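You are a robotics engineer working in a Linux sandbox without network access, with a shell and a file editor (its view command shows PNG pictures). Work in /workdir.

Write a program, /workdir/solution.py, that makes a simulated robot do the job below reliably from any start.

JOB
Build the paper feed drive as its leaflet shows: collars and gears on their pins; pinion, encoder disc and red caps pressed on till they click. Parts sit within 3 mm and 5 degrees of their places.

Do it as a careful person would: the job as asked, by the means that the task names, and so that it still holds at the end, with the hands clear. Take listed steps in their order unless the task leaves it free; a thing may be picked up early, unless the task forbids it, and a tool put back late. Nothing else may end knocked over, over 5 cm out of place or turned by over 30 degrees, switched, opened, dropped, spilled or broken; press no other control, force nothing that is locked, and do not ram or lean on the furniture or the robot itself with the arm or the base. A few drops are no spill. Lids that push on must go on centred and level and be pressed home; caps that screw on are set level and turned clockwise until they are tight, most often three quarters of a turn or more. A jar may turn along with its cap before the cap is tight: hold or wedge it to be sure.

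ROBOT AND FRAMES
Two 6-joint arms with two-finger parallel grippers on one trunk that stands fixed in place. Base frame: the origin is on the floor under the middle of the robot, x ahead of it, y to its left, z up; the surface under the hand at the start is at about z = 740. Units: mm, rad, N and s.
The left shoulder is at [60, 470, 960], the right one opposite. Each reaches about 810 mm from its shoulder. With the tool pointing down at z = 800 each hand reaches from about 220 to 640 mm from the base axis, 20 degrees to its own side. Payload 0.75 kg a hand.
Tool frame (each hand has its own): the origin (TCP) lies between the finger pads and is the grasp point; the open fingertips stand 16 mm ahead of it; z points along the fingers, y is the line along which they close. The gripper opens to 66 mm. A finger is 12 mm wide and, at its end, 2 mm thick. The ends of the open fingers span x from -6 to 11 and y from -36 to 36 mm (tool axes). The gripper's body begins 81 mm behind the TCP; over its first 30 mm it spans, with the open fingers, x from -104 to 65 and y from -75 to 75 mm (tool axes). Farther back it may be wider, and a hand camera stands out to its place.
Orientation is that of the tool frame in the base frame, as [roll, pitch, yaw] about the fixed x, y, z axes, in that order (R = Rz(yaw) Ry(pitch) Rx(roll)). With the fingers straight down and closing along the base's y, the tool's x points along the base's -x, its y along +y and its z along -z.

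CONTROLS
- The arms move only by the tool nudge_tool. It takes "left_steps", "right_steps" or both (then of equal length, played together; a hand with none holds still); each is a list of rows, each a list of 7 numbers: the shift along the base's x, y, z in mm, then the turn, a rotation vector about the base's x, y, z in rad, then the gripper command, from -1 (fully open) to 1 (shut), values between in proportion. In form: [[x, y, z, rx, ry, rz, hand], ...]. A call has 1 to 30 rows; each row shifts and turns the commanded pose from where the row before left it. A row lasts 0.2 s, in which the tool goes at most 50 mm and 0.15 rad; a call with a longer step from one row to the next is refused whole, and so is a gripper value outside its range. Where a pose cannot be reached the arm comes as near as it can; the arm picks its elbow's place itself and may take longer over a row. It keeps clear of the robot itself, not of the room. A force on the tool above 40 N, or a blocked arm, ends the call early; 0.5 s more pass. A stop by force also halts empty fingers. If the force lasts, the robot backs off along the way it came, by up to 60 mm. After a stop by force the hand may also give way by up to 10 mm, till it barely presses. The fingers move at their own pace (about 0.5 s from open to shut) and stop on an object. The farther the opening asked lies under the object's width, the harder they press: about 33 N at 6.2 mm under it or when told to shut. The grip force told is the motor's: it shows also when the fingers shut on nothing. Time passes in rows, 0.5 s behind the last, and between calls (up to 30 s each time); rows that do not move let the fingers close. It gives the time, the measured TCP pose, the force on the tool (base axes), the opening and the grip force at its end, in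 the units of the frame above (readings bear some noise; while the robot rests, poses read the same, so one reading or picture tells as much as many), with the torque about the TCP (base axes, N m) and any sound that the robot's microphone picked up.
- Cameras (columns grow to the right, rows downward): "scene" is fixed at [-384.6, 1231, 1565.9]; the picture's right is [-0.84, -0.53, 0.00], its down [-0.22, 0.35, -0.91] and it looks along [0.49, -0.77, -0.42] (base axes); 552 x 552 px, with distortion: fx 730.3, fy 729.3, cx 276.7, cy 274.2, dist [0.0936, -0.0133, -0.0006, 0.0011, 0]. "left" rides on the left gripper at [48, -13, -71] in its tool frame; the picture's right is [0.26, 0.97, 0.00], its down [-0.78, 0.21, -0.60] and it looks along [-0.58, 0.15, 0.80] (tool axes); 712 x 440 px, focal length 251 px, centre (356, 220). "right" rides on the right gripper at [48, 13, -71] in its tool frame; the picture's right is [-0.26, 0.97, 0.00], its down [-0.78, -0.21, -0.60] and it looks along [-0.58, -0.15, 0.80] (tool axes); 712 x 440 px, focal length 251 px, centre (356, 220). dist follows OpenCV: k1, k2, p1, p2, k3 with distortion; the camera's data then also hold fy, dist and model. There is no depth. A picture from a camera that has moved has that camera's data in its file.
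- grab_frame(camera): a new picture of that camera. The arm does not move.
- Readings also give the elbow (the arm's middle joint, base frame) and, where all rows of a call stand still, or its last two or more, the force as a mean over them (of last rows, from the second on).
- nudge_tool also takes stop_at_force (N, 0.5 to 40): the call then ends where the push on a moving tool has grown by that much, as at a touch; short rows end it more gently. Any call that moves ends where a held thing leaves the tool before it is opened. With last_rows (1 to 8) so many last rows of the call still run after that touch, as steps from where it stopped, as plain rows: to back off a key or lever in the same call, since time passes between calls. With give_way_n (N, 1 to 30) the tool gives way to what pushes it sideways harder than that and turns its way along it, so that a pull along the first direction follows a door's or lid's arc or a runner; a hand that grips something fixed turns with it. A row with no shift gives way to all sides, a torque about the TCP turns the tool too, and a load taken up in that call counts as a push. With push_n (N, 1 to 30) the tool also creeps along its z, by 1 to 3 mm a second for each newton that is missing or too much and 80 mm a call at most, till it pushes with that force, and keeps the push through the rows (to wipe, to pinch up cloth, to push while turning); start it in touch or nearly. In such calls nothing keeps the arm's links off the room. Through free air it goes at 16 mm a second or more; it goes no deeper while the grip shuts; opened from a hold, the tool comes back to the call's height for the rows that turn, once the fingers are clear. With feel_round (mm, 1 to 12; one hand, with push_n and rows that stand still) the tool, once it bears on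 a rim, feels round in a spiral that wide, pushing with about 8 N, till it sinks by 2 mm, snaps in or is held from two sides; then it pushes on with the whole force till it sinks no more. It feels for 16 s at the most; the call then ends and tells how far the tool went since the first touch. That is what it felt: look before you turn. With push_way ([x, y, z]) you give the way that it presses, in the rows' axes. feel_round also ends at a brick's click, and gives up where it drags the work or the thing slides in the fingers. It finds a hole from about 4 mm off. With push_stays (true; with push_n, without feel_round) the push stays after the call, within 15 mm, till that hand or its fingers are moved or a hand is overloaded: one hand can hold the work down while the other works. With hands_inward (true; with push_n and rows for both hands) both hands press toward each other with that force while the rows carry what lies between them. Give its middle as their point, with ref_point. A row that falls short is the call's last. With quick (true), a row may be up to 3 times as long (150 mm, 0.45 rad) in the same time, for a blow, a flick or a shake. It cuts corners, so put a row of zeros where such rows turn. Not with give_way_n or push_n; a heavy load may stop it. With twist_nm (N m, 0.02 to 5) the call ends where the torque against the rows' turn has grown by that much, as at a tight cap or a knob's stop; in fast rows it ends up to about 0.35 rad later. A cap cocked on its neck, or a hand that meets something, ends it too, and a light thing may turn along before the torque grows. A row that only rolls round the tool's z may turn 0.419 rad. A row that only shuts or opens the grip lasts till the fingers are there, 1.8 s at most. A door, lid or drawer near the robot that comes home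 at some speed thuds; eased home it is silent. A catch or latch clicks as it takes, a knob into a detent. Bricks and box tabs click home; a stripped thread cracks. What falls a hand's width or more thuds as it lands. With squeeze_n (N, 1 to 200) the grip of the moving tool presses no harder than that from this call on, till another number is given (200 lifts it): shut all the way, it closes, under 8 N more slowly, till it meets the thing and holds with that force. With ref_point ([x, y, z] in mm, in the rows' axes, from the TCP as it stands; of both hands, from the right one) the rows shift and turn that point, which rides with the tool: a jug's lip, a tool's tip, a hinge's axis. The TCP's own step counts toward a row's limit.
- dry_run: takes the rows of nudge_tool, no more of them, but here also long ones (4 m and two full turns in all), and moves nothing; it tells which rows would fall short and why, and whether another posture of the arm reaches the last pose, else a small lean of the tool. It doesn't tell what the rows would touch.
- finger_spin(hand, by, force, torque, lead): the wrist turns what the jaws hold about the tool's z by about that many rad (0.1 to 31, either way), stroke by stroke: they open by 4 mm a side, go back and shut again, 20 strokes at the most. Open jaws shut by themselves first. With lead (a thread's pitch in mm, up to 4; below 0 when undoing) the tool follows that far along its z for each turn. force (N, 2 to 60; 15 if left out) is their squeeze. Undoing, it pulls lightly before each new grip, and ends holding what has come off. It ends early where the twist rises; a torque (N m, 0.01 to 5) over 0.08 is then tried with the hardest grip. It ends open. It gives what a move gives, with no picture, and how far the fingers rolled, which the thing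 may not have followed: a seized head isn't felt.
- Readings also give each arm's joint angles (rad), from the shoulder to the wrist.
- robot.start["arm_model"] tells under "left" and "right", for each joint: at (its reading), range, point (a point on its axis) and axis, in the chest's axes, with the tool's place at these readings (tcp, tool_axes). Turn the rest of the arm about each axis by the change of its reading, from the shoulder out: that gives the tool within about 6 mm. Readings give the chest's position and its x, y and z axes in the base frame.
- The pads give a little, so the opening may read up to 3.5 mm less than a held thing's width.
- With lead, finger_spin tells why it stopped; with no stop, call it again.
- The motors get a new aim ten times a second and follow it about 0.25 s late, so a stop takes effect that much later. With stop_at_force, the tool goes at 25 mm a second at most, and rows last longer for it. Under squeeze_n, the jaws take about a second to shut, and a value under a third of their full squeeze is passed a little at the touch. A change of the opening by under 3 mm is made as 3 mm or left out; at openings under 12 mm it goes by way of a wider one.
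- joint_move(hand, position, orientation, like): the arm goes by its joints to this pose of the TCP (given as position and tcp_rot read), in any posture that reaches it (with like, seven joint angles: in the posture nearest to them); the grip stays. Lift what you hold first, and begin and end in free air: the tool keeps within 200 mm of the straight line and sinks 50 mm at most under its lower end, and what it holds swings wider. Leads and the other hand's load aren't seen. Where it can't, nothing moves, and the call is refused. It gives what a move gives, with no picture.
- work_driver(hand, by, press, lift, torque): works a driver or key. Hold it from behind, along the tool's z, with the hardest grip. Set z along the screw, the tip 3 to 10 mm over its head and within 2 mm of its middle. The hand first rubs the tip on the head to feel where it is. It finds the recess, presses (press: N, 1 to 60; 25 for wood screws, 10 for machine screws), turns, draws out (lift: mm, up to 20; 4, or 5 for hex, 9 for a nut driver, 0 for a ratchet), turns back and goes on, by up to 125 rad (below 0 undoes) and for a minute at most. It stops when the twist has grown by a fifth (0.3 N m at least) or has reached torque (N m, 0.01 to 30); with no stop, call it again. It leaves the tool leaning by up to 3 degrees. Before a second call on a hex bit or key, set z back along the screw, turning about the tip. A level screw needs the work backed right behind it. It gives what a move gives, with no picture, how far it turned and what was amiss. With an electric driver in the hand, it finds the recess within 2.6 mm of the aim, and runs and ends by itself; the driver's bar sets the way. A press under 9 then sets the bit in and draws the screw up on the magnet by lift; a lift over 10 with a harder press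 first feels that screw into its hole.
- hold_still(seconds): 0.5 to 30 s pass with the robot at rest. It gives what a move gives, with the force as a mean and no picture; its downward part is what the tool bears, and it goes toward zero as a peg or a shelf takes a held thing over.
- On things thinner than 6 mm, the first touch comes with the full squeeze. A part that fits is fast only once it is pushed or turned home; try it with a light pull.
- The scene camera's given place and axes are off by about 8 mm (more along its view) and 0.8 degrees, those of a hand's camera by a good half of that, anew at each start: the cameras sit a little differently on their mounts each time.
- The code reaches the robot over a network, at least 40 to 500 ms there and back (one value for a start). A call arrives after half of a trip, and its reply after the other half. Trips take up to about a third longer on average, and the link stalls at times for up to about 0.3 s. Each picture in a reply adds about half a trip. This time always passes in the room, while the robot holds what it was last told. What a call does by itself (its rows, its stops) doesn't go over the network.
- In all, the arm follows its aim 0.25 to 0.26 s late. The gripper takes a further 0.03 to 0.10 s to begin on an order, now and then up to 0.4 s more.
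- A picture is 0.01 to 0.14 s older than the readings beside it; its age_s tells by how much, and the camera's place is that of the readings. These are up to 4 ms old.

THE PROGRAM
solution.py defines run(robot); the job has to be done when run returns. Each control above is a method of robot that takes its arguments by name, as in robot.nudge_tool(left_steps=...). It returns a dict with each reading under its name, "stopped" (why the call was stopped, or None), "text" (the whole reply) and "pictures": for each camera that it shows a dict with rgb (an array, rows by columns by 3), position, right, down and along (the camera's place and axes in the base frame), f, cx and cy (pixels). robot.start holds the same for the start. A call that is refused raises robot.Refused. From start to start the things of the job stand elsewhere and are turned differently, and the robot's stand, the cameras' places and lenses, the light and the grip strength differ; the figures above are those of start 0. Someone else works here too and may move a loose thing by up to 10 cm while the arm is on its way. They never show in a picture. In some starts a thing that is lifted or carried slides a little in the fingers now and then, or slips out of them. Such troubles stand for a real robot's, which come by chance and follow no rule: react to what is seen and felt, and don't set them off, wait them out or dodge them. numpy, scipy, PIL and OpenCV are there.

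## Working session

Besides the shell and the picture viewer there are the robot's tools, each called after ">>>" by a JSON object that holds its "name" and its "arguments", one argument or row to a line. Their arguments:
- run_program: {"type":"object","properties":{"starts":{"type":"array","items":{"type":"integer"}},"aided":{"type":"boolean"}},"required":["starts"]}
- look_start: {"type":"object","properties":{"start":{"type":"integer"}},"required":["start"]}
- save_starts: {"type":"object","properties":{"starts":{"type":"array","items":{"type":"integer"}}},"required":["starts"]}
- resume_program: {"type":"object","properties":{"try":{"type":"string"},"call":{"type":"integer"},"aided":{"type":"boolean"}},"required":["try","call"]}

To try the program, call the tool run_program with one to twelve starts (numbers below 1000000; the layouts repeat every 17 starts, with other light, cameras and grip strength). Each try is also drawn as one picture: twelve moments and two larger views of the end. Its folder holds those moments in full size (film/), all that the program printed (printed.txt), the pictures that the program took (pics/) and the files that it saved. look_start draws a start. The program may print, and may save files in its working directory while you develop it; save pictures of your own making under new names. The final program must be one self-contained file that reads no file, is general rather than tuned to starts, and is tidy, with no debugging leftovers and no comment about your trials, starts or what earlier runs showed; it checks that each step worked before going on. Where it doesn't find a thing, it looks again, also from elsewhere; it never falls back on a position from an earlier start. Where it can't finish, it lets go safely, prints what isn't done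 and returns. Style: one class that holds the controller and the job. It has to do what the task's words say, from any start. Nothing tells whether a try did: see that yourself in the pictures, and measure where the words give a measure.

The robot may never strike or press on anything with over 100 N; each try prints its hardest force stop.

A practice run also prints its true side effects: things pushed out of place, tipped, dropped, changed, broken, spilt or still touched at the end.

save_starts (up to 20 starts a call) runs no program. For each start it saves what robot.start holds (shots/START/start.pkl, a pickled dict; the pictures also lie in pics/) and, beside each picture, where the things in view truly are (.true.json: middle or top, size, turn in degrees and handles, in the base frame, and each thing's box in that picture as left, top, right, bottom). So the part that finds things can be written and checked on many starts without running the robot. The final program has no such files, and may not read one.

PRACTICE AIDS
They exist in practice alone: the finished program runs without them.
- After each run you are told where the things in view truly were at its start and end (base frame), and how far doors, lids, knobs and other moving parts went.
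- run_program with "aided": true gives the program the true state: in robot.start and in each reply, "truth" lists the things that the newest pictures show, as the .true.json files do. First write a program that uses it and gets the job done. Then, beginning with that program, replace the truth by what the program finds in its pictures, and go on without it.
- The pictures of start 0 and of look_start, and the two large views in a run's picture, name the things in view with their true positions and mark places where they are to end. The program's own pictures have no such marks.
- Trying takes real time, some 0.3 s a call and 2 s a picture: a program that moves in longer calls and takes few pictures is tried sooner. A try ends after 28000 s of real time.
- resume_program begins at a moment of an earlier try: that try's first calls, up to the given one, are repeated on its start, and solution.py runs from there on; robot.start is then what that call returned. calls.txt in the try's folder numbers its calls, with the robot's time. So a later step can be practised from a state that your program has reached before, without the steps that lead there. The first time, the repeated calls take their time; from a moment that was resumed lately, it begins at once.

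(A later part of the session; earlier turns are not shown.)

```bash
cd /workdir && sed -n 286,596p main.py
```

```text
                for solid in solids]
        corners = carry(pose, np.vstack([solid.points for solid in solids]))
        body = carry(pose, np.vstack([solid.points for solid in solids[2:4]]))
        gaps += [(body[:, 2] - PLATE_TOP * on_plate(body, 15)).min() - 4,
                 50 if floor is None else corners[:, 2].min() - floor]
        body = carry(self.board(arm), body)
        gaps += [np.maximum(body[:, 0] - STAND_FRONT, body[:, 2] - STAND_TOP).min() - 12,
                 np.linalg.norm(body[:, :2] - shoulder(arm.hand)[:2], axis=1).min() - 125]
        return min(gaps)

    def bearing(self, arm, point):
        """The heading from the shoulder to a point, in the board frame."""
        x, y, _ = point - carry(inv(self.board(arm)), shoulder(arm.hand))
        return np.arctan2(y, x)

    # ------------------------------------------------------------ looking

    def viewpoint(self, arm, target, height, slant=0.0):
        """An easy pose from which the hand camera has the target well above the fingers in its picture."""
        choices = []
        for lean, aside, sideways in product((0.2, 0.35, 0.5, 0.65), (0.25, 0.5, 0.8, 1.2), {slant, -slant}):
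            pose = frame(tool_axes(self.bearing(arm, target) + aside * SIDE[arm.hand], lean))
            ray = (pose @ arm.mount)[:3, :3] @ [sideways, 0.25 * min(sideways * SIDE[arm.hand], 0) - 0.42, 1]
            pose[:3, 3] = target + ray * height / ray[2] - carry(pose, arm.mount[:3, 3])
            gap = self.clearance(arm, pose, WIDE_OPEN, furniture(), floor=15)
            choices.append((strain(self.joints(arm, pose)) + max(0, 25 - gap) / 10 + 0.1 * aside - 0.3 * lean, pose))
        return min(choices, key=lambda choice: choice[0])

    def picture(self, arm):
        view = make_view(self.robot.grab_frame(camera=arm.hand)["pictures"][arm.hand])
        mask_fingers(view, arm.mount, arm.opening)
        return view

    def locate(self, arm, view, start=None):
        """Corrects the arm's joint offsets by how the board fits the picture (a Kalman update), if it does."""
        tool, axes, q = self.tool(arm), self.board(arm)[:3, :3], inverse(arm.hand, arm.read)
        slope = forward(arm.hand, q)[1]
        slope = np.c_[np.vstack([axes.T @ slope[:3], axes.T @ slope[3:]]), np.vstack([-axes.T, np.zeros((3, 3))]),
                      -np.r_[np.cross(UP, tool[:3, 3]), UP]]
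        gone, arm.looked = min(np.linalg.norm(q - arm.looked), 1.5), q
        arm.doubt[:6, :6] += np.diag((np.array([1, 2, 2, 3, 3, 3]) * (0.0003 + 0.0012 * gone)) ** 2)
        doubt = slope @ arm.doubt @ slope.T + np.diag(np.array([.3, .3, .3, .002, .002, .002]) ** 2)
        expected = inv(tool @ arm.mount)
        blockers = [c for part in self.loose for c in cylinders_of(part.kind, ground_of(part), -2)]
        if arm.load is not None:
            blockers += cylinders_of(arm.load.kind, carry(tool, arm.load.pose[:3, 3]), -2)
        search = 0 if start is not None else int(np.clip(8 * np.trace(doubt) ** 0.5, 8, 36))
        fit = align(view, lambda eye: board_outline(eye, self.fitted, blockers), expected, tool[:3, 3], doubt,
                    search, start, noise=2.0)
        good = fit.support > 0.3 and fit.count > 12
        if good:
            gain = arm.doubt @ slope.T @ np.linalg.inv(doubt)
            arm.state = arm.state - gain @ step_of(inv(expected) @ fit.pose, tool[:3, 3])
            arm.doubt = arm.doubt - gain @ (doubt - np.linalg.inv(fit.information + np.linalg.inv(doubt))) @ gain.T
        view.pose = inv(self.tool(arm) @ arm.mount)
        return good

    def look(self, arm):
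        view = self.picture(arm)
        self.locate(arm, view)
        mat = mat_tone(view)
        if mat is not None:
            arm.white = mat - [0, 0.36, 0]
        sort_colours(view, arm.white)
        return view

    def find_board(self, arm):
        """Looks down at the table from one place after another until mat and plate are recognised."""
        side = SIDE[arm.hand]
        for x, y, heading in ((370, 120, -0.55), (330, 220, -0.45), (420, 60, -0.6), (400, 330, -0.1), (330, 60, -0.7)):
            self.drive(arm, [[inverse(arm.hand, frame(tool_axes(heading * side, 0.62), [x, y * side, 965]))]])
            view = self.picture(arm)
            camera = arm.read @ arm.mount
            rough = find_mat(view, camera)
            if rough is None:
                continue
            fit = align(view, lambda eye: board_outline(eye, []), inv(camera) @ rough, np.zeros(3),
                        [8, 8, 12, .05, .05, .03], search=24)
            if fit.support < 0.5 or fit.count < 250:
                continue
            arm.state = np.r_[np.zeros(6), rough[:3, 3], np.arctan2(rough[1, 0], rough[0, 0])]
            arm.doubt = np.diag(np.array([.015, .025, .025, .035, .035, .035, 30, 30, 5, .06]) ** 2)
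            if self.locate(arm, view, fit.pose):
                self.locate(arm, view, fit.pose)
                return
            arm.doubt = None
        raise RuntimeError("the plate was not found")

    def park(self, arm):
        """Takes a hand to its own side, high over the table."""
        if not arm.away:
            side = SIDE[arm.hand]
            home = frame(tool_axes(0.25 * side, 0.35), [370, 400 * side, 950])
            if arm.doubt is None:
                aside = frame(arm.read[:3, :3], [340, 400 * side, max(arm.read[2, 3], 990)])
                self.drive(arm, [[inverse(arm.hand, aside), inverse(arm.hand, home)]])
            else:
                self.travel(arm, inv(self.board(arm)) @ home)
            arm.away = True

    def call_on(self, arm):
        """Gives one arm the table to itself."""
        for other in self.arms:
            if other is not arm:
                self.park(other)
        if arm.doubt is None:
            self.find_board(arm)
            self.scan(arm, self.look(arm))

    # ------------------------------------------------------------ finding the parts

    def scan(self, arm, view):
        """Brings the list of loose parts up to date with a picture."""
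        things = self.loose + self.fitted
        if arm.load is not None:
            things = things + [Record(kind=arm.load.kind, pose=self.tool(arm) @ arm.load.pose)]
        masks = [silhouette(view, thing, 2.0) for thing in things]
        layers, explained, kept = np.sum(masks, axis=0), view.free == 0, []
        for part, mask in zip(self.loose, masks):
            seen = match(view, part, layers > mask) if mask.any() else None
            if seen and seen.seen > 0.6 and seen.fill < 0.3:
                self.last_seen = middle_of(part)
            else:
                kept.append(part)
                explained |= mask & part.sure
        for mask in masks[len(self.loose):]:
            explained |= mask
        for part in new_parts(view, explained, self.needed()):
            for other in self.loose:
                if (other.kind == part.kind and np.linalg.norm(middle_of(other) - middle_of(part)) < 25
                        and other.pose[:3, 2] @ part.pose[:3, 2] < -0.7):
                    part.pose = end_for_end(part)
            kept = [other for other in kept if np.linalg.norm(middle_of(other) - middle_of(part)) > 12] + [part]
        self.loose = kept

    def needed(self):
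        return Counter(kind for kind, _, _ in LEAFLET[len(self.fitted):])

    def missing(self):
        return self.needed() - Counter(part.kind for part in self.loose if part.sure)

    def look_at(self, target, height, slant=0.0):
        """Looks at a place with the hand that has it easiest; one that is at work already is preferred."""
        choices = [(*self.viewpoint(arm, target, height, slant), arm) for arm in self.arms if arm.doubt is not None]
        _, pose, arm = min(choices, key=lambda choice: choice[0] + 0.7 * choice[2].away)
        self.call_on(arm)
        arm.grip = -1.0
        self.travel(arm, pose)
        view = self.look(arm)
        self.scan(arm, view)
        return view

    def look_closer(self):
        """Takes a close look from the side at each part that could be taken for another."""
        for slant in (0.6, 0.85):
            for part in [part for part in self.loose if not part.sure]:
                if self.missing() and any(part is other for other in self.loose):
                    self.look_at(middle_of(part), 150, slant)

    def survey(self, height, slant=0.0):
        """Looks over the mat and round it, first where a part was last seen, until none is missing."""
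        spots = [np.array([x, y * side, 0.0]) for side in (-1, 1) for x, y in STATIONS[::side]]
        if self.last_seen is not None:
            near = self.last_seen * [1, 1, 0]
            spots = [near] + sorted(spots, key=lambda spot: np.linalg.norm(spot - near))
        for spot in spots:
            if not self.missing():
                break
            if spot[1] > 0 and self.arms[0].doubt is None:
                self.call_on(self.arms[0])
            self.look_at(spot, height, slant)
            if not self.missing() - Counter(part.kind for part in self.loose if not part.sure):
                self.look_closer()
        self.look_closer()

    # ------------------------------------------------------------ planning

    def best_pose(self, arm, ground, place, opening, obstacles, headings=None, effort=0.0):
        """The easiest tool pose that has a level frame, given in the tool's, at a place; a cost over 1 is too high.

        The more effort is to be spent there, the more a straight elbow counts against a pose.
        """
        near = obstacles[np.linalg.norm(obstacles - place, axis=1) < 190]
        side, backward = SIDE[arm.hand], ground[2, 0] < -0.05
        outward, best = self.bearing(arm, place) + np.pi * backward, (np.inf, None)
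        if headings is None:
            asides, liking = sorted(np.arange(-2.4, 2.5, 0.13), key=lambda aside: abs(aside - 0.4)), 1.0
        else:
            asides, liking = (side * (np.array(headings) - outward) + np.pi) % (2 * np.pi) - np.pi, 0.2
        for aside in asides:
            pose = frame(about(2, outward + aside * side), place) @ inv(ground)
            cost = liking * (0.1 * abs(aside - 0.4) + 0.35 * (aside < 0 and not backward))
            if cost < best[0]:
                cost += 0.7 * max(strain(self.joints(arm, raised(pose, z))) for z in (0, 50))
            if cost < best[0]:
                cost += 0.03 * max(0.0, 5.5 - self.clearance(arm, pose, opening, near)) ** 2
            cost += max(0.0, 1 - cost) * np.clip(effort * (BENT_ELBOW - self.joints(arm, pose)[2]), 0, 0.95)
            if cost < best[0]:
                best = cost, pose
        return best

    def ways(self, kind, place, opening, obstacles, among=None, effort=0.0, limit=1.0):
        """For each arm and lean that can hold a part upright at a place: the cost and the tool's pose."""
        found = {}
        for index, lean in product(range(len(self.arms)), LEANS) if among is None else among:
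            cost, pose = self.best_pose(self.arms[index], hold_of(kind, lean), place, opening, obstacles, None, effort)
            if cost < limit:
                found[index, lean] = Record(cost=cost + 0.4 * abs(lean - LEANS[0]), pose=pose)
        return found

    def ways_to_take(self, part, among=None):
        return self.ways(part.kind, part.pose[:3, 3], stroke(part.kind), self.obstacles(part), among)

    def free_spots(self, part):
        """Places on the mat with room for a part, the roomiest first."""
        spots = ground_grid(MAT[0] + 20, MAT[1] - 20, MAT[2] + 20, MAT[3] - 20, 8).reshape(-1, 3)
        spots = spots[~on_plate(spots)]
        room = cKDTree(self.obstacles(part)[:, :2]).query(spots[:, :2])[0]
        for other in self.loose:
            room[np.linalg.norm(spots - middle_of(other) * [1, 1, 0], axis=1) < 25] *= other is part
        chosen = []
        for index in np.argsort(-room):
            apart = all(np.linalg.norm(spots[index] - spot) > 35 for spot in chosen)
            if apart and room[index] > KINDS[part.kind].tiers[0][0] + 7:
                chosen.append(spots[index])
        return chosen

    def relays(self, part, at_pin, seat):
        """Plans that set a standing part down where an arm can take it to its pin."""
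        kind, taking, obstacles, plans = part.kind, self.ways_to_take(part), self.obstacles(part), []
        for spot in sorted(self.free_spots(part), key=lambda spot: abs(spot[1] - seat[1]))[:12] if taking else []:
            onward = self.ways(kind, spot, grip_width(kind) + 14, obstacles, at_pin)
            for key, way in self.ways(kind, spot, grip_width(kind) + 14, obstacles, taking).items() if onward else []:
                cost = 0.4 + way.cost + taking[key].cost + min(onward[k].cost + at_pin[k].cost for k in onward)
                plans.append(Record(cost=cost, arm=self.arms[key[0]], part=part, pose=taking[key].pose,
                                    pitch=0.0, spot=spot, heading=heading_of(way.pose), pitch_after=0.0))
        return plans

    def turnings(self, part, choices, dodges=((0, 0),)):
        """Plans that take a part in one of these ways and let it go on a free spot well within the arm's reach."""
        kind, axis, obstacles, plans = part.kind, part.pose[:3, 2], self.obstacles(part), []
        spots = self.free_spots(part)[:14]
        for arm, (lean, pitch, pitch_after) in product(self.arms, choices):
            hold, takings = hold_of(kind, lean, pitch), []
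            headings = [np.arctan2(axis[1], axis[0]) + np.pi * (pitch < 0)] if abs(axis[2]) < 0.5 else None
            for ahead, up in dodges:
                ground = footing(kind, hold, pitch) @ frame(None, [-ahead, 0, -up])
                cost, pose = self.best_pose(arm, ground, ground_of(part), stroke(kind), obstacles, headings)
                takings.append((cost + 0.025 * abs(ahead) + 0.04 * up, pose))
            cost, pose = min(takings, key=lambda taking: taking[0])
            for spot in spots if cost < 1.2 else []:
                foot_outward = self.bearing(arm, spot) + np.pi * (np.sin(pitch_after) > 0) + np.linspace(-0.8, 0.8, 7)
                putting, put = self.best_pose(arm, footing(kind, hold, pitch_after), spot, grip_width(kind) + 14,
                                              obstacles, foot_outward if pitch == pitch_after != 0 else None)
                reach = np.linalg.norm((carry(self.board(arm), spot) - shoulder(arm.hand))[:2])
                if putting < 1:
                    plans.append(Record(cost=cost + putting + abs(reach - 470) / 400 + 0.15 * arm.away,
                                        arm=arm, part=part, pose=pose, pitch=pitch,
                                        spot=spot, heading=heading_of(put), pitch_after=pitch_after))
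        return plans

    def options(self, kind, seat):
        """Lists of plans for a part of this kind, from the most direct to the most roundabout."""
        at_pin = self.ways(kind, release_place(seat), grip_width(kind) + 7, self.obstacles(),
                           effort=effort_for(kind), limit=1.6)
        limit = max(1.0, min((way.cost for way in at_pin.values()), default=0) + 0.3)
        at_pin = {key: way for key, way in at_pin.items() if way.cost < limit}
        parts = [part for part in self.loose if part.kind == kind and part.sure]
        standing = [part for part in parts if upright(part)]
        plans = [Record(cost=way.cost + at_pin[key].cost + 0.15 * self.arms[key[0]].away, arm=self.arms[key[0]],
                        part=part, pose=way.pose, pitch=0.0, spot=None)
                 for part in standing for key, way in self.ways_to_take(part, at_pin).items()]
        for part in standing:
            if all(plan.cost > 0.8 for plan in plans):
                plans += self.relays(part, at_pin, seat)
        yield plans
        for part in standing:
            yield self.turnings(part, MOVING, list(product((0, -2.5, 2.5), (0, 2, min(height_of(kind) - 5.5, 4.5)))))
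        for part in parts:
            if abs(part.pose[2, 2]) < 0.5:
                yield self.turnings(part, STANDING_UP)
                yield self.turnings(part, SHIFTING, list(product((0, -2.5, 2.5, -5, 5), (0, 1.5))))
            elif not upright(part):
                yield self.turnings(part, TIPPING)
        for part in parts:
            for other in sorted(self.loose, key=lambda other: np.linalg.norm(middle_of(other) - middle_of(part)))[1:4]:
                if other.sure and upright(other) and np.linalg.norm(middle_of(other) - middle_of(part)) < 70:
                    yield self.turnings(other, MOVING)

    def plan(self, kind, seat):
        """Which part to take, with which arm and pose, and where to set it down unless it goes to its pin."""
        for plans in self.options(kind, seat):
            if plans:
                return min(plans, key=lambda plan: plan.cost)
        for part in self.loose:
            part.sure &= part.kind != kind
        raise RuntimeError(f"no way was found to take the {kind} to its pin")

    # ------------------------------------------------------------ handling

    def take(self, arm, part, pose, pitch):
        """Closes in on a part, looking twice on the way, and grips it."""
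        kind, width = part.kind, grip_width(part.kind)
        roomy = self.clearance(arm, pose, width + 15, self.obstacles(part)) > 3.5
        self.call_on(arm)
        arm.grip = 1 - (width + (15 if roomy else 10)) / 33
        self.travel(arm, raised(pose, 42))
        for height in (16, 2.5):
            view = self.look(arm)
            self.scan(arm, view)
            seen = fit_part(view, kind, part.pose)
```

```bash
cd /workdir && cat parts.py
```

```text
from core import *
from scipy.ndimage import gaussian_filter1d

# ---------------------------------------------------------------- the kit
# The board frame has its origin on the mat under the middle of the plate, x away from the robot.

MAT_LEVEL, TABLE_TOP, RIM_TOP, PLATE_TOP = 746.0, -6.0, 4.0, 9.7
PLATE_HALF, MAT, RIM_WIDTH = (54.2, 124.4), (-165.1, 79.8, -316.0, 297.0), 3.5
WORK_AREA, LEAFLET_AREA = (-178, 130, -430, 430), (MAT[1], 999, -170, 170)
STAND_FRONT, STAND_TOP = 200.0, 835.0
PIN_RADIUS, BORE_RADIUS, MOTOR_RADIUS = 2.9, 3.27, 12.4
PINS = {"cream": (-7.24, 84.64, 44.5), "black": (5.52, 49.33, 35.5), "white": (-12.75, 17.72, 26.5),
        "motor": (0.07, -10.05, 26.5), "orange": (-11.14, -34.03, 26.5), "grey": (3.11, -58.74, 35.5),
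        "green": (-9.36, -93.07, 44.5)}
# A part is a stack of tiers (radius, top, toothed); a bored one is open at both ends, the others only below.
# The fingertips take it at the height "grip"; "shade" is the brightness of a plain part beside the mat's.
KINDS = {
    "cream gear": Record(tiers=[(28, 8, True), (9, 18, False)], grip=8.3, bored=True, colour="yellow"),
    "green gear": Record(tiers=[(24, 8, True), (9, 18, False)], grip=8.3, bored=True, colour="green"),
    "black gear": Record(tiers=[(26, 8, True), (9, 18, True)], grip=8.3, bored=True, colour="plain", shade=-0.5),
    "white gear": Record(tiers=[(22, 8, True), (10, 18, True)], grip=8.3, bored=True, colour="plain", shade=0.75),
    "grey gear": Record(tiers=[(20, 8, True), (12, 18, True)], grip=8.3, bored=True, colour="plain", shade=0.13),
    "orange gear": Record(tiers=[(18, 8, True), (8, 18, True)], grip=8.3, bored=True, colour="orange"),
    "motor pinion": Record(tiers=[(8, 18, True)], grip=7.0, bored=True, colour="purple"),
    "tall collar": Record(tiers=[(7.1, 18, False)], grip=7.0, bored=True, colour="yellow"),
    "short collar": Record(tiers=[(7.1, 9, False)], grip=3.0, bored=True, colour="yellow"),
    "retaining cap": Record(tiers=[(6.35, 12, False)], grip=4.2, bored=False, colour="red"),
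    "encoder disc": Record(tiers=[(16.35, 2, False), (6.8, 14, False)], grip=5.0, bored=False, colour="plain",
                           shade=0.65),
}
HUES = {"green": (45, 110), "yellow": (135, 175), "orange": (171, 198), "red": (196, 235), "purple": (255, 322)}
GEARS = tuple(kind for kind in KINDS if kind.endswith("gear"))
COLLARS = ("tall collar", "short collar")
FIRM_FITS = ("motor pinion", "encoder disc")
PRESS_FITS = FIRM_FITS + ("retaining cap",)
# The leaflet's steps: the part, its pin, and how high over the plate it sits.
LEAFLET = [("motor pinion", "motor", 0), ("orange gear", "orange", 0), ("white gear", "white", 0),
           ("short collar", "black", 0), ("short collar", "grey", 0),
           ("tall collar", "green", 0), ("tall collar", "cream", 0),
           ("grey gear", "grey", 9), ("black gear", "black", 9),
           ("green gear", "green", 18), ("cream gear", "cream", 18),
           ("retaining cap", "orange", 19), ("retaining cap", "white", 19), ("retaining cap", "black", 28),
           ("retaining cap", "grey", 28), ("retaining cap", "green", 37), ("retaining cap", "cream", 37),
           ("encoder disc", "motor", 18)]


def facing(outline, eye):
    """How far each sample's outward side is turned to the eye, from -1 to 1."""
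    return (unit(eye - outline[:, :3]) * outline[:, 6:9]).sum(axis=1)


def cylinders_of(kind, place, shrink=0.0):
    """The tiers of a standing part as cylinders (x, y, radius, foot, top)."""
    feet = [0] + [tier[1] for tier in KINDS[kind].tiers]
    return [(place[0], place[1], radius - shrink, place[2] + foot, place[2] + top - shrink)
            for (radius, top, _), foot in zip(KINDS[kind].tiers, feet)]


def height_of(kind):
    return KINDS[kind].tiers[-1][1]


def part_outline(kind, eye, place=np.zeros(3)):
    """The edges of a standing part as the eye sees them."""
    spec, edges = KINDS[kind], []
    for (x, y, radius, foot, top), (_, _, toothed) in zip(cylinders_of(kind, place), spec.tiers):
        for z, in_front in ((top, eye[2] > top), (foot, eye[2] < foot)):
            rim = circle([x, y, z], radius - 0.3 * toothed, int(16 + 2 * radius), ANY, toothed)
            turned = facing(rim, eye)
            edges.append(rim[turned < (0.03 if toothed else 2)] if in_front else rim[turned > 0.11])
        if top - foot > 4 and turned.max() > (0.85 if toothed else 0.2):
            edges.append(flanks((x, y, radius + 0.6 * toothed, foot, top), eye, 5))
    edges = np.vstack(edges)
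    edges = edges[~hidden(edges[:, :3], eye, cylinders_of(kind, place + UP * 0.2, 0.5))]
    near, far = place + UP * height_of(kind), place
    if eye[2] < far[2]:
        near, far = far, near
    elif eye[2] < near[2] or not spec.bored:
        return edges
    mouth = circle(far, BORE_RADIUS, 24)
    through = mouth[:, :3] + (eye - mouth[:, :3]) * (near[2] - far[2]) / (eye[2] - far[2])
    return np.vstack([edges, circle(near, BORE_RADIUS, 32),
                      mouth[np.linalg.norm(through - near, axis=1) < (BORE_RADIUS - 1) * spec.bored]])


def board_outline(eye, fitted, blockers=()):
    """The edges of mat, plate, pins and fitted parts as the eye sees them past some blocking cylinders."""
    (hx, hy), z, (x0, x1, y0, y1), edges = PLATE_HALF, PLATE_TOP, MAT, []
    for s in (-1, 1):
        for a, b in ((22 - hy, -16), (16, hy - 22)):
            edges.append(line([s * hx, a, z], [s * hx, b, z], [s, 0, 0], 30, BLUER))
        for a, b in ((22 - hx, -14), (14, hx - 22)):
            edges.append(line([a, s * hy, z], [b, s * hy, z], [0, s, 0], 8, BLUER))
    plate = np.vstack(edges)
    rim = np.vstack([line([x, y0, 0], [x, y1, 0], [s, 0, 0], 100, BLUER) for x, s in ((x0, 1), (x1, -1))]
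                    + [line([x0, y, 0], [x1, y, 0], [0, s, 0], 50, BLUER) for y, s in ((y0, 1), (y1, -1))])
    rim[facing(rim, eye) < 0, 2] = RIM_TOP
    edges = [plate[facing(plate, eye) < 0], rim, circle([*PINS["motor"][:2], z], MOTOR_RADIUS, 30, BRIGHTER)]
    solids = list(blockers)
    for x, y, height in PINS.values():
        top, foot = circle([x, y, z + height - 0.7], PIN_RADIUS, 14), circle([x, y, z], PIN_RADIUS, 14)
        edges += [flanks((x, y, PIN_RADIUS, z + 1, z + height - 1.5), eye, 10), top[facing(top, eye) < 0.25],
                  foot[facing(foot, eye) > 0.15]]
        solids.append((x, y, PIN_RADIUS - 0.2, z, z + height - 0.9))
    for part in fitted:
        edges.append(part_outline(part.kind, eye, part.pose[:3, 3]))
        solids += cylinders_of(part.kind, part.pose[:3, 3], 0.3)
    edges = np.vstack(edges)
    return edges[~hidden(edges[:, :3], eye, solids)]


def within(points, x0, x1, y0, y1, margin=0.0):
    x, y = points[..., 0], points[..., 1]
    return (x > x0 - margin) & (x < x1 + margin) & (y > y0 - margin) & (y < y1 + margin)


def on_plate(points, margin=0.0):
    return within(points, -PLATE_HALF[0], PLATE_HALF[0], -PLATE_HALF[1], PLATE_HALF[1], margin)


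def border(x0, x1, y0, y1, z):
    corners = np.array([(x0, y0, z), (x1, y0, z), (x1, y1, z), (x0, y1, z)])
    sides = zip(corners, np.roll(corners, 1, 0))
    return np.vstack([np.linspace(a, b, int(np.linalg.norm(b - a) / 3)) for a, b in sides])


def ground_grid(x0, x1, y0, y1, spacing, z=0.0):
    x, y = np.meshgrid(np.arange(x0, x1 + 1e-6, spacing), np.arange(y0, y1 + 1e-6, spacing), indexing="ij")
    return np.stack([x, y, np.full(x.shape, z)], axis=-1)


@lru_cache(maxsize=1)
def furniture():
    """Points on all that is fixed: rim, plate, pins and the leaflet behind them."""
    (hx, hy), (x0, x1, y0, y1), w = PLATE_HALF, MAT, RIM_WIDTH
    leaflet = ground_grid(0, 230, -165, 165, 15)[..., ::-1].reshape(-1, 3)
    leaflet[:, 0] = x1 + 8 + 0.2 * leaflet[:, 2]
    return np.vstack([border(*MAT, RIM_TOP), border(x0 - w, x1 + w, y0 - w, y1 + w, RIM_TOP), leaflet,
                      border(-hx - 6, hx + 6, -hy - 6, hy + 6, PLATE_TOP),
                      *(circle([x, y, PLATE_TOP + z], PIN_RADIUS, 8)[:, :3]
                        for x, y, height in PINS.values() for z in np.arange(height + 1, 0, -7))])


def find_mat(view, camera):
    """The rough pose of the board in the base frame: where a blue mat with a grey plate fits the picture best."""
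    spacing, (x0, x1, y0, y1) = 4.0, MAT
    ground = ground_grid(STAND_FRONT, 900, -800, 800, spacing, MAT_LEVEL)
    seen = carry(inv(camera), ground)
    uv = pixels(view, seen)
    shade = tone(read(cv2.GaussianBlur(view.rgb, (0, 0), 2), uv))
    valid = in_sight(view, uv) & (seen[..., 2] > 50)
    bright = valid & (shade[..., 0] >= np.median(shade[valid][:, 0]))
    blue = np.clip((shade[..., 1] - np.percentile(shade[bright][:, 1], 30) - 0.25) / 0.1, -1, 1)
    evidence = (blue * valid * np.where(blue < 0, 0.5, 1)).astype(np.float32)
    patch, best = ground_grid(-240, 240, -400, 400, spacing), (0.0, None)
    for yaw in np.arange(-0.36, 0.37, 0.03):
        points = patch @ about(2, yaw)
        template = 2.0 * (within(points, *MAT) & ~on_plate(points)) - within(points, x0 + 20, x1, y0, y1, 30)
        score = cv2.filter2D(evidence, -1, template.astype(np.float32), borderType=cv2.BORDER_CONSTANT)
        if score.max() > best[0]:
            best = score.max(), frame(about(2, yaw), ground[np.unravel_index(score.argmax(), score.shape)])
    return best[1]


# ---------------------------------------------------------------- finding parts

def floor_at(point):
    return PLATE_TOP if on_plate(point) else 0.0 if within(point, *MAT) else TABLE_TOP


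def middle_of(part):
    return carry(part.pose, UP * height_of(part.kind) / 2)


def upright(part):
    return part.pose[2, 2] > 0.95


@lru_cache(maxsize=None)
def skins(kind, margin=0.0):
    """For each tier of a part, points on rings round it."""
    return [np.vstack([circle(UP * z, radius + margin, 24)[:, :3] for z in np.linspace(foot - margin, top + margin, 3)])
            for _, _, radius, foot, top in cylinders_of(kind, np.zeros(3))]


def cover(view, solids):
    """The pixels that convex solids, each given by its points in the board frame, take up in the picture."""
    mask = np.zeros_like(view.free)
    for solid in solids:
        points = carry(view.pose, solid)
        if points[:, 2].max() > 20:
            points[:, 2] = np.maximum(points[:, 2], 20)
            cv2.fillConvexPoly(mask, cv2.convexHull(np.rint(pixels(view, points) * 8).astype(np.int32)), 1, 8, 3)
    return mask > 0


def silhouette(view, part, margin=0.0):
    return cover(view, [carry(part.pose, skin) for skin in skins(part.kind, margin)])


def ground_under(view, uv, z):
    """Where the rays through these pixels meet a level of the board frame."""
    camera = inv(view.pose)
    rays = np.concatenate([(uv - view.centre) / view.f, np.ones(uv.shape[:-1] + (1,))], axis=-1) @ camera[:3, :3].T
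    return camera[:3, 3] + rays * (z - camera[2, 3]) / np.minimum(rays[..., 2:], -0.05)


def sort_colours(view, white):
    """Notes, for each colour of the kit, the pixels that have it and the pixels where it would stand out."""
    shade = tone(view.soft) - white
    depth, hue = np.hypot(shade[..., 1], shade[..., 2]), np.degrees(np.arctan2(shade[..., 2], shade[..., 1])) % 360
    (hx, hy), (x0, x1, y0, y1), free = PLATE_HALF, MAT, view.free > 0
    ground = ground_under(view, np.moveaxis(np.indices(free.shape)[::-1], 0, -1), 0.0)
    fixed = [box((-hx - 8, hx + 8), (-hy - 8, hy + 8), (0, PLATE_TOP))]
    fixed += [box((x - 4, x + 4), (y - 4, y + 4), (0, PLATE_TOP + height + 1)) for x, y, height in PINS.values()]
    view.shade = shade[..., 0]
    on_mat = free & within(ground, *MAT, -3) & ~cover(view, fixed)
    view.colours = {name: ((depth > 0.17) & (hue > low) & (hue < high), free) for name, (low, high) in HUES.items()}
    glare = (view.soft[..., :2].min(axis=-1) > GLARE) & ~view.colours["yellow"][0]
    view.colours["yellow"] = (view.colours["yellow"][0] | glare, free & (on_mat | ~glare))
    view.colours["plain"] = (depth < 0.18, on_mat)


def mat_tone(view):
    """The colour of the mat in this picture, or None if too little of it shows."""
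    points = ground_grid(*MAT, 6).reshape(-1, 3)
    points = carry(view.pose, points[~on_plate(points, 10)])
    uv = pixels(view, points)
    uv = uv[in_sight(view, uv) & (points[:, 2] > 30)]
    if len(uv) < 100:
        return None
    shade = tone(read(view.soft, uv))
    return np.median(shade[shade[:, 1] > np.percentile(shade[:, 1], 85) - 0.15], axis=0)


def match(view, part, blocked=False):
    """How much of a part's place is in sight, how much of that and of the space round it has its colour."""
    has, tells = view.colours[KINDS[part.kind].colour]
    tells, whole = tells & ~np.asarray(blocked), silhouette(view, part)
    inside, around = whole & tells, silhouette(view, part, 3.5) & ~silhouette(view, part, 1.2) & tells
    points = carry(view.pose @ part.pose, np.vstack(skins(part.kind)))
    framed = (points[:, 2] > 30) & (np.abs(pixels(view, points) - view.centre) < view.centre).all(axis=1)
    shade = 0.0
    if hasattr(KINDS[part.kind], "shade") and inside.any() and around.any():
        shade = np.percentile(view.shade[inside], 70) - np.percentile(view.shade[around], 70) - KINDS[part.kind].shade
    return Record(seen=framed.mean() * inside.sum() / (whole.sum() + 1), fill=(inside & has).sum() / (inside.sum() + 1),
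                  spill=(around & has).sum() / (around.sum() + 1), off_shade=np.clip(abs(shade) - 0.25, 0, 0.6))


def teeth_show(view, kind, place, solids=()):
    """The share of the shading round a standing gear's disc that ripples with the pitch of its teeth."""
    radius, top, _ = KINDS[kind].tiers[0]
    rim = circle(place + UP * (top - 2.5), radius + 0.2, 12 * radius)[:, :3]
    uv = pixels(view, carry(view.pose, rim))
    shade = tone(read(view.soft, uv))[:, 0]
    ripple = shade - gaussian_filter1d(shade, 4, mode="wrap")
    wave = gaussian_filter1d(ripple * np.exp(2j * np.pi * np.arange(len(rim)) / 6), 9, mode="wrap")
    share = 2 * np.abs(wave) ** 2 / (gaussian_filter1d(ripple ** 2, 9, mode="wrap") + 0.008 ** 2)
    covered = hidden(rim, inv(view.pose)[:3, 3], [*solids, *cylinders_of(kind, place, -1)[1:]])
    share = share[in_sight(view, uv) & ~covered]
    return share.mean() if len(share) > 60 else 0.0


def fit_part(view, kind, pose, reach=3.0):
    """Fits a part that rests near this pose to the picture; it may shift, and turn if it lies on its side."""
    pivot, axes = UP * height_of(kind) / 2, np.kron(np.eye(2), pose[:3, :3])
    swivel = 1e-3 if abs(pose[2, 2]) > 0.95 else 0.3
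    doubt = axes.T @ np.diag(np.array([reach, reach, 0.2, 1e-3, 1e-3, swivel]) ** 2) @ axes
    span, readings = view.f * 2.5 * reach / carry(view.pose @ pose, pivot)[2], []
    for search in (0, int(np.clip(span, 6, 25))):
        fit = align(view, lambda eye: part_outline(kind, eye), view.pose @ pose, pivot, doubt, search)
        part = Record(kind=kind, pose=inv(view.pose) @ fit.pose, sure=False)
        if readings and np.abs(part.pose - readings[0].pose).max() < 0.3:
            break
        part.match = match(view, part)
        support = max(fit.support, teeth_show(view, kind, part.pose[:3, 3])) if kind in GEARS else fit.support
        part.score = (support + part.match.fill - 1.5 * part.match.spill - 0.4 * part.match.off_shade) / 2
        readings.append(part)
    return max(readings, key=lambda part: part.score)


def resting_poses(kind, ground):
    """The ways in which a part may rest with its middle on a ray; ground(z) is the ray's point at a level."""
    radius, half = KINDS[kind].tiers[0][0], height_of(kind) / 2
    floor = floor_at(ground(half))
    if len(KINDS[kind].tiers) > 1:
        return [frame(None, ground(floor + 6) - UP * 6)]
    lying = [about(2, yaw) @ about(1, np.pi / 2) for yaw in np.arange(4) * np.pi / 4]
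    return [frame(None, ground(floor + half) - UP * half)] + [
        frame(axes, ground(floor + radius - 0.3) - axes[:, 2] * half) for axes in lying]


def fit_lying(view, part):
    """The best fit of a part on its side, in the place where it seems to stand."""
    uv = pixels(view, carry(view.pose, middle_of(part)))
    poses = resting_poses(part.kind, lambda z: ground_under(view, uv, z))[1:]
    return max((fit_part(view, part.kind, pose) for pose in poses), key=lambda fit: fit.score, default=part)


def collar_by_side(view, part):
    """Which collar stands there, or None: their tops are alike, so only a view of the side tells."""
    top, floor = carry(part.pose, UP * height_of(part.kind)), part.pose[2, 3]
    uv, (has, tells) = pixels(view, carry(view.pose, top)), view.colours["yellow"]
    tall, short = (Record(kind=kind, pose=frame(None, [*ground_under(view, uv, floor + height_of(kind))[:2], floor]))
                   for kind in COLLARS)
    foot = has[silhouette(view, tall, -0.7) & ~silhouette(view, short, 0.7) & tells]
    if len(foot) >= 12 and foot.mean() > 0.3:
        return tall.kind
    if len(foot) >= 12 and foot.mean() < 0.04 and unit(inv(view.pose)[:3, 3] - top)[2] < 0.88:
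        return short.kind
    return None


def readings_of(view, kind, centre, area):
    """The ways in which a part of this kind could make a patch of this centre and area in the picture."""
    for pose in resting_poses(kind, lambda z: ground_under(view, centre, z)):
        if 0.45 < area / (silhouette(view, Record(kind=kind, pose=pose)).sum() + 1) < 1.6:
            part = fit_part(view, kind, pose)
            told = collar_by_side(view, part) if kind in COLLARS and upright(part) else kind
            part.score += 0.03 * upright(part) - 0.2 * (told not in (kind, None))
            part.sure = told == kind and part.match.seen > 0.88
            yield part


def new_parts(view, explained, kinds):
    """The parts that show in the picture outside the explained pixels; "sure" unless another reading fits as well."""
    eye, found = inv(view.pose)[:3, 3], []
    for colour, (has, tells) in view.colours.items():
        blobs = cv2.morphologyEx((has & tells & ~explained).astype(np.uint8), cv2.MORPH_OPEN, np.ones((3, 3), np.uint8))
        _, _, boxes, centres = cv2.connectedComponentsWithStats(blobs)
        for area, centre in zip(boxes[1:, 4], centres[1:]):
            spot = ground_under(view, centre, 6.0)
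            if area < 40 or unit(eye - spot)[2] < 0.6 or not within(spot, *WORK_AREA) or within(spot, *LEAFLET_AREA):
                continue
            fits = [part for kind in kinds if KINDS[kind].colour == colour
                    for part in readings_of(view, kind, centre, area)]
            best = max(fits, key=lambda part: part.score, default=None)
            if best is not None and best.score > 0.66 and best.match.seen > 0.7:
                rival = max((p.score for p in fits if (p.kind, upright(p)) != (best.kind, upright(best))), default=0)
                best.sure &= best.score > max(0.72, rival + 0.07)
                found.append(best)
    return found


def fit_held(view, load, mount, opening, doubt):
    """Fits a part that sits between the fingers to the picture."""
    def shape(eye):
        edges = part_outline(load.kind, eye)
        return edges[~behind_fingers(carry(load.pose, edges[:, :3]), mount[:3, 3], opening)]
    whole = Record(**{**vars(view), "free": np.ones_like(view.free)})
    pivot = UP * (KINDS[load.kind].grip + 4)
    return align(whole, shape, inv(mount) @ load.pose, pivot, [*doubt, 1e-4], search=10, noise=1.5)


def gear_height(view, kind, seat, heights, solids):
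    """At which of these heights over its seat the teeth of a gear's disc show, or None."""
    shares = np.array([teeth_show(view, kind, seat + UP * height, solids) for height in heights])
    return np.average(heights, weights=np.maximum(shares - 0.8 * shares.max(), 0)) if shares.max() > 0.35 else None


def height_on_pin(view, part, pin, others):
    """How high over its seat a part shows on its pin, or None if it does not show there."""
    seat = part.pose[:3, 3]
    pin_top = PLATE_TOP + PINS[pin][2]
    solids = [solid for other in others for solid in cylinders_of(other.kind, other.pose[:3, 3], 0.3)]
    if part.kind in GEARS:
        return gear_height(view, part.kind, seat, np.arange(-6, pin_top - seat[2] + 3), solids)
    if KINDS[part.kind].bored:
        solids.append((*seat[:2], PIN_RADIUS + 0.5, seat[2] + height_of(part.kind) - 1, pin_top))

    def shape(eye):
        edges = part_outline(part.kind, eye)
        return edges[~hidden(edges[:, :3] + seat, eye + seat, solids)]
    for height in np.arange(0, pin_top - seat[2], 7):
        expected = view.pose @ frame(None, seat + UP * height)
        fit = align(view, shape, expected, np.zeros(3), [.3, .3, 4, .003, .003, 1e-4], search=10)
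        seen = Record(kind=part.kind, pose=inv(view.pose) @ fit.pose)
        if KINDS[part.kind].colour == "plain":
            shows = fit.support > 0.42
        else:
            shows = fit.support > (0.42 if height else 0.3) and match(view, seen).fill > 0.5
        if shows and fit.count > 25 and seen.pose[2, 3] > seat[2] - 5.5:
            return seen.pose[2, 3] - seat[2]
    return None
```

```bash
cd /workdir && grep -n "" runs/030_start2006/out.txt | awk -F: '{print}' | sed -n 1,400p | grep -n -B32 -A30 "stopped on its way" | cut -c1-220; cat runs/030_start2006/printed.txt | tail -30 | cut -c1-300
```

```text
240-240:      miss r 3 [1.01 1.07 1.71] [ 5.32 -5.83  1.34]
241-241:      miss r 2 [0.02 0.17 0.21] [-0.58 -0.    4.06]
242-242:      moved [-0.34  0.7  -1.26] F [-0.5  0.5 -1.9] load [-10.34 -92.78  48.44]
243-243:      moved [-0.16 -0.04  0.38] F [-7.3 -6.2 -0.7] load [ -9.55 -93.03  40.81]
244-244:      moved [-0.35  0.64  0.57] F [-4.8 -4.5 -0.3] load [ -9.72 -92.33  25.39]
245-245:      moved [-0.   -0.2   0.09] F [-3.2 -3.7 -1.6] load [ -9.4  -93.24  10.78]
246-246:  threaded [ 0.75  0.75  1.47 -0.42  0.53 -2.3 ]
247-247:      moved [ 0.38  0.15 -0.59] F [-0.8 -1.7 -2.1] load 
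248-248:      miss r 11 [-0.   -0.6   0.67] [-3.4   0.38  0.14]
249-249:   look#52 r 685 0.72 [-0.29 -0.03 -0.16] [-0.    0.04  0.03]
250-250:    SEATED tall collar -0.7 False
251-251:ADVANCE call 200
252-252:PLAN t=425 tall collar [-7.24 84.64  9.7 ] left 0.45 [ 37.49 313.01   2.99] lean 0.47 [ 0.51  1.07  0.89 -0.42  1.41 -0.95] None 0.0 
253-253:      miss r 16 [-0.03 -0.13  0.53] [-3.04 -0.06 -2.6 ]
254-254:      miss l 18 [ 0.14 -1.38 -0.31] [ 0.07 -2.46 -6.25]
255-255:   look#53 l 40 0.8 [0.61 0.38 0.25] [ 0.1  -0.12 -0.14]
256-256:    GONE tall collar [ 37.49 313.01   2.99]
257-257:    new tall collar [112.3  328.58   2.97] up True 0.94
258-258:    opening 22.4
259-259:TROUBLE the tall collar is no longer where it was
260-260:      moved [ 0.53 -0.48  0.71] F [14.7 -8.8 -1.9] load 
261-261:      miss l 3 [-0.88  0.53 -1.4 ] [ 2.18  2.59 -0.64]
262-262:ADVANCE call 205
263-263:PLAN t=439 tall collar [-7.24 84.64  9.7 ] left 0.01 [112.3  328.58   2.97] lean 0.47 [ 0.36  0.85  1.34 -0.44  0.57 -2.25] None 0.0 
264-264:      miss l 18 [-0.26 -0.02 -0.88] [ 1.44  1.72 -0.82]
265-265:   look#54 l 28 0.66 [-0.27  0.71 -0.71] [ 0.16  0.1  -0.06]
266-266:      BIGMISS l 5 [-13.29  -0.98 -24.55] [13.67 51.16 -4.57]
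267-267:      BIGMISS l 5 [-13.49  -0.88 -24.44] [16.08 51.78 -7.16]
268-268:      BIGMISS l 5 [-13.67  -0.59 -23.93] [ 19.83  53.82 -10.82]
269-269:      BIGMISS l 5 [-13.57  -0.59 -23.93] [ 21.59  53.3  -13.9 ]
270-270:   look#55 l 24 0.66 [ 0.1  -0.11  0.14] [-0.01 -0.03 -0.01]
271-271:   | EVENT ['stopped in row 4 (left hand): the force on the tool passed its limit at 40 N (the readings are from after the stop); the commanded pose is now the measured one']
272:272:TROUBLE the left arm was stopped on its way
273-273:      moved [-0.43 -0.33 -1.63] F [-0.4 -0.2 -2.6] load 
274-274:      miss l 3 [ 0.73 -0.14  0.19] [-0.16 -5.48 -1.86]
275-275:ADVANCE call 215
276-276:PLAN t=459 tall collar [-7.24 84.64  9.7 ] left 0.01 [112.4  328.71   2.97] lean 0.47 [ 0.36  0.85  1.34 -0.44  0.57 -2.25] None 0.0 
277-277:      miss l 9 [0.3  1.21 1.6 ] [ 3.6  -0.5   5.06]
278-278:   look#56 l 28 0.65 [-0.02  0.02 -0.03] [-0.    0.01  0.01]
279-279:      miss l 4 [ 1.28 -0.88  0.58] [-4.22 -4.6   2.23]
280-280:   look#57 l 20 0.75 [-0.06 -0.   -0.25] [ 0.    0.01 -0.01]
281-281:      miss l 3 [-0.6   0.48 -0.07] [ 0.36  1.71 -1.51]
282-282:      moved [-0.48  0.66  0.39] F [-4.6  2.  -1.1] load 
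283-283:   look#58 l 14 0.61 [-0.01 -0.01 -0.  ] [ 0.   -0.   -0.01]
284-284:    held 12.5 0.89 [ 0.14  0.18 -0.01] [-0. -0.] at [ 2.71 -0.01 13.65]
285-285:  thread cream
286-286:      miss l 23 [-0.69 -1.4   4.11] [-3.77 -1.59 -4.46]
287-287:   look#59 l 764 0.65 [-1.14 -0.29  1.21] [-0.11  0.13 -0.03]
288-288:    held 12.5 0.9 [ 0.03  0.06 -0.03] [-0.07  0.01] at [ 2.72 -0.07 13.69]
289-289:      miss l 3 [-0.36 -0.22  2.23] [ 0.13 -3.23 -2.79]
290-290:      miss l 2 [-0.26 -0.82  1.23] [-2.71 -3.56  2.79]
291-291:      miss l 2 [-1.06 -0.12  0.63] [ 3.25  2.19 -2.85]
292-292:      miss l 2 [-0.86 -0.62 -0.17] [ 2.    4.56 -3.82]
293-293:      moved [ 0.06 -0.23  0.84] F [ 4.6 -5.5 -0.4] load [-7.7  84.88 50.59]
294-294:      moved [-0.25  0.22  0.45] F [-2.6  2.9 -1.6] load [-7.5  84.87 43.03]
295-295:      moved [-0.33  0.21 -0.61] F [ 3.2 -2.5 -0.7] load [-7.57 84.89 26.42]
296-296:      moved [ 0.4  -0.09  0.69] F [ 4.5 -5.5 -1.1] load [-6.77 84.54 11.42]
297-297:  threaded [ 0.82  0.85  1.27 -0.41  0.63 -2.29]
298-298:      moved [0.66 0.06 0.21] F [ 8.5 -8.4 -2.5] load 
299-299:      miss l 11 [ 0.29 -0.39  0.94] [-0.41 -3.48  0.05]
300-300:   look#60 l 705 0.64 [-0.45  0.37 -0.19] [-0.04  0.09  0.09]
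301-301:    SEATED tall collar 0.3 False
302-302:ADVANCE call 237
t=435 the tall collar is no longer where it was
t=455 the left arm was stopped on its way
END 1088.7 18
```

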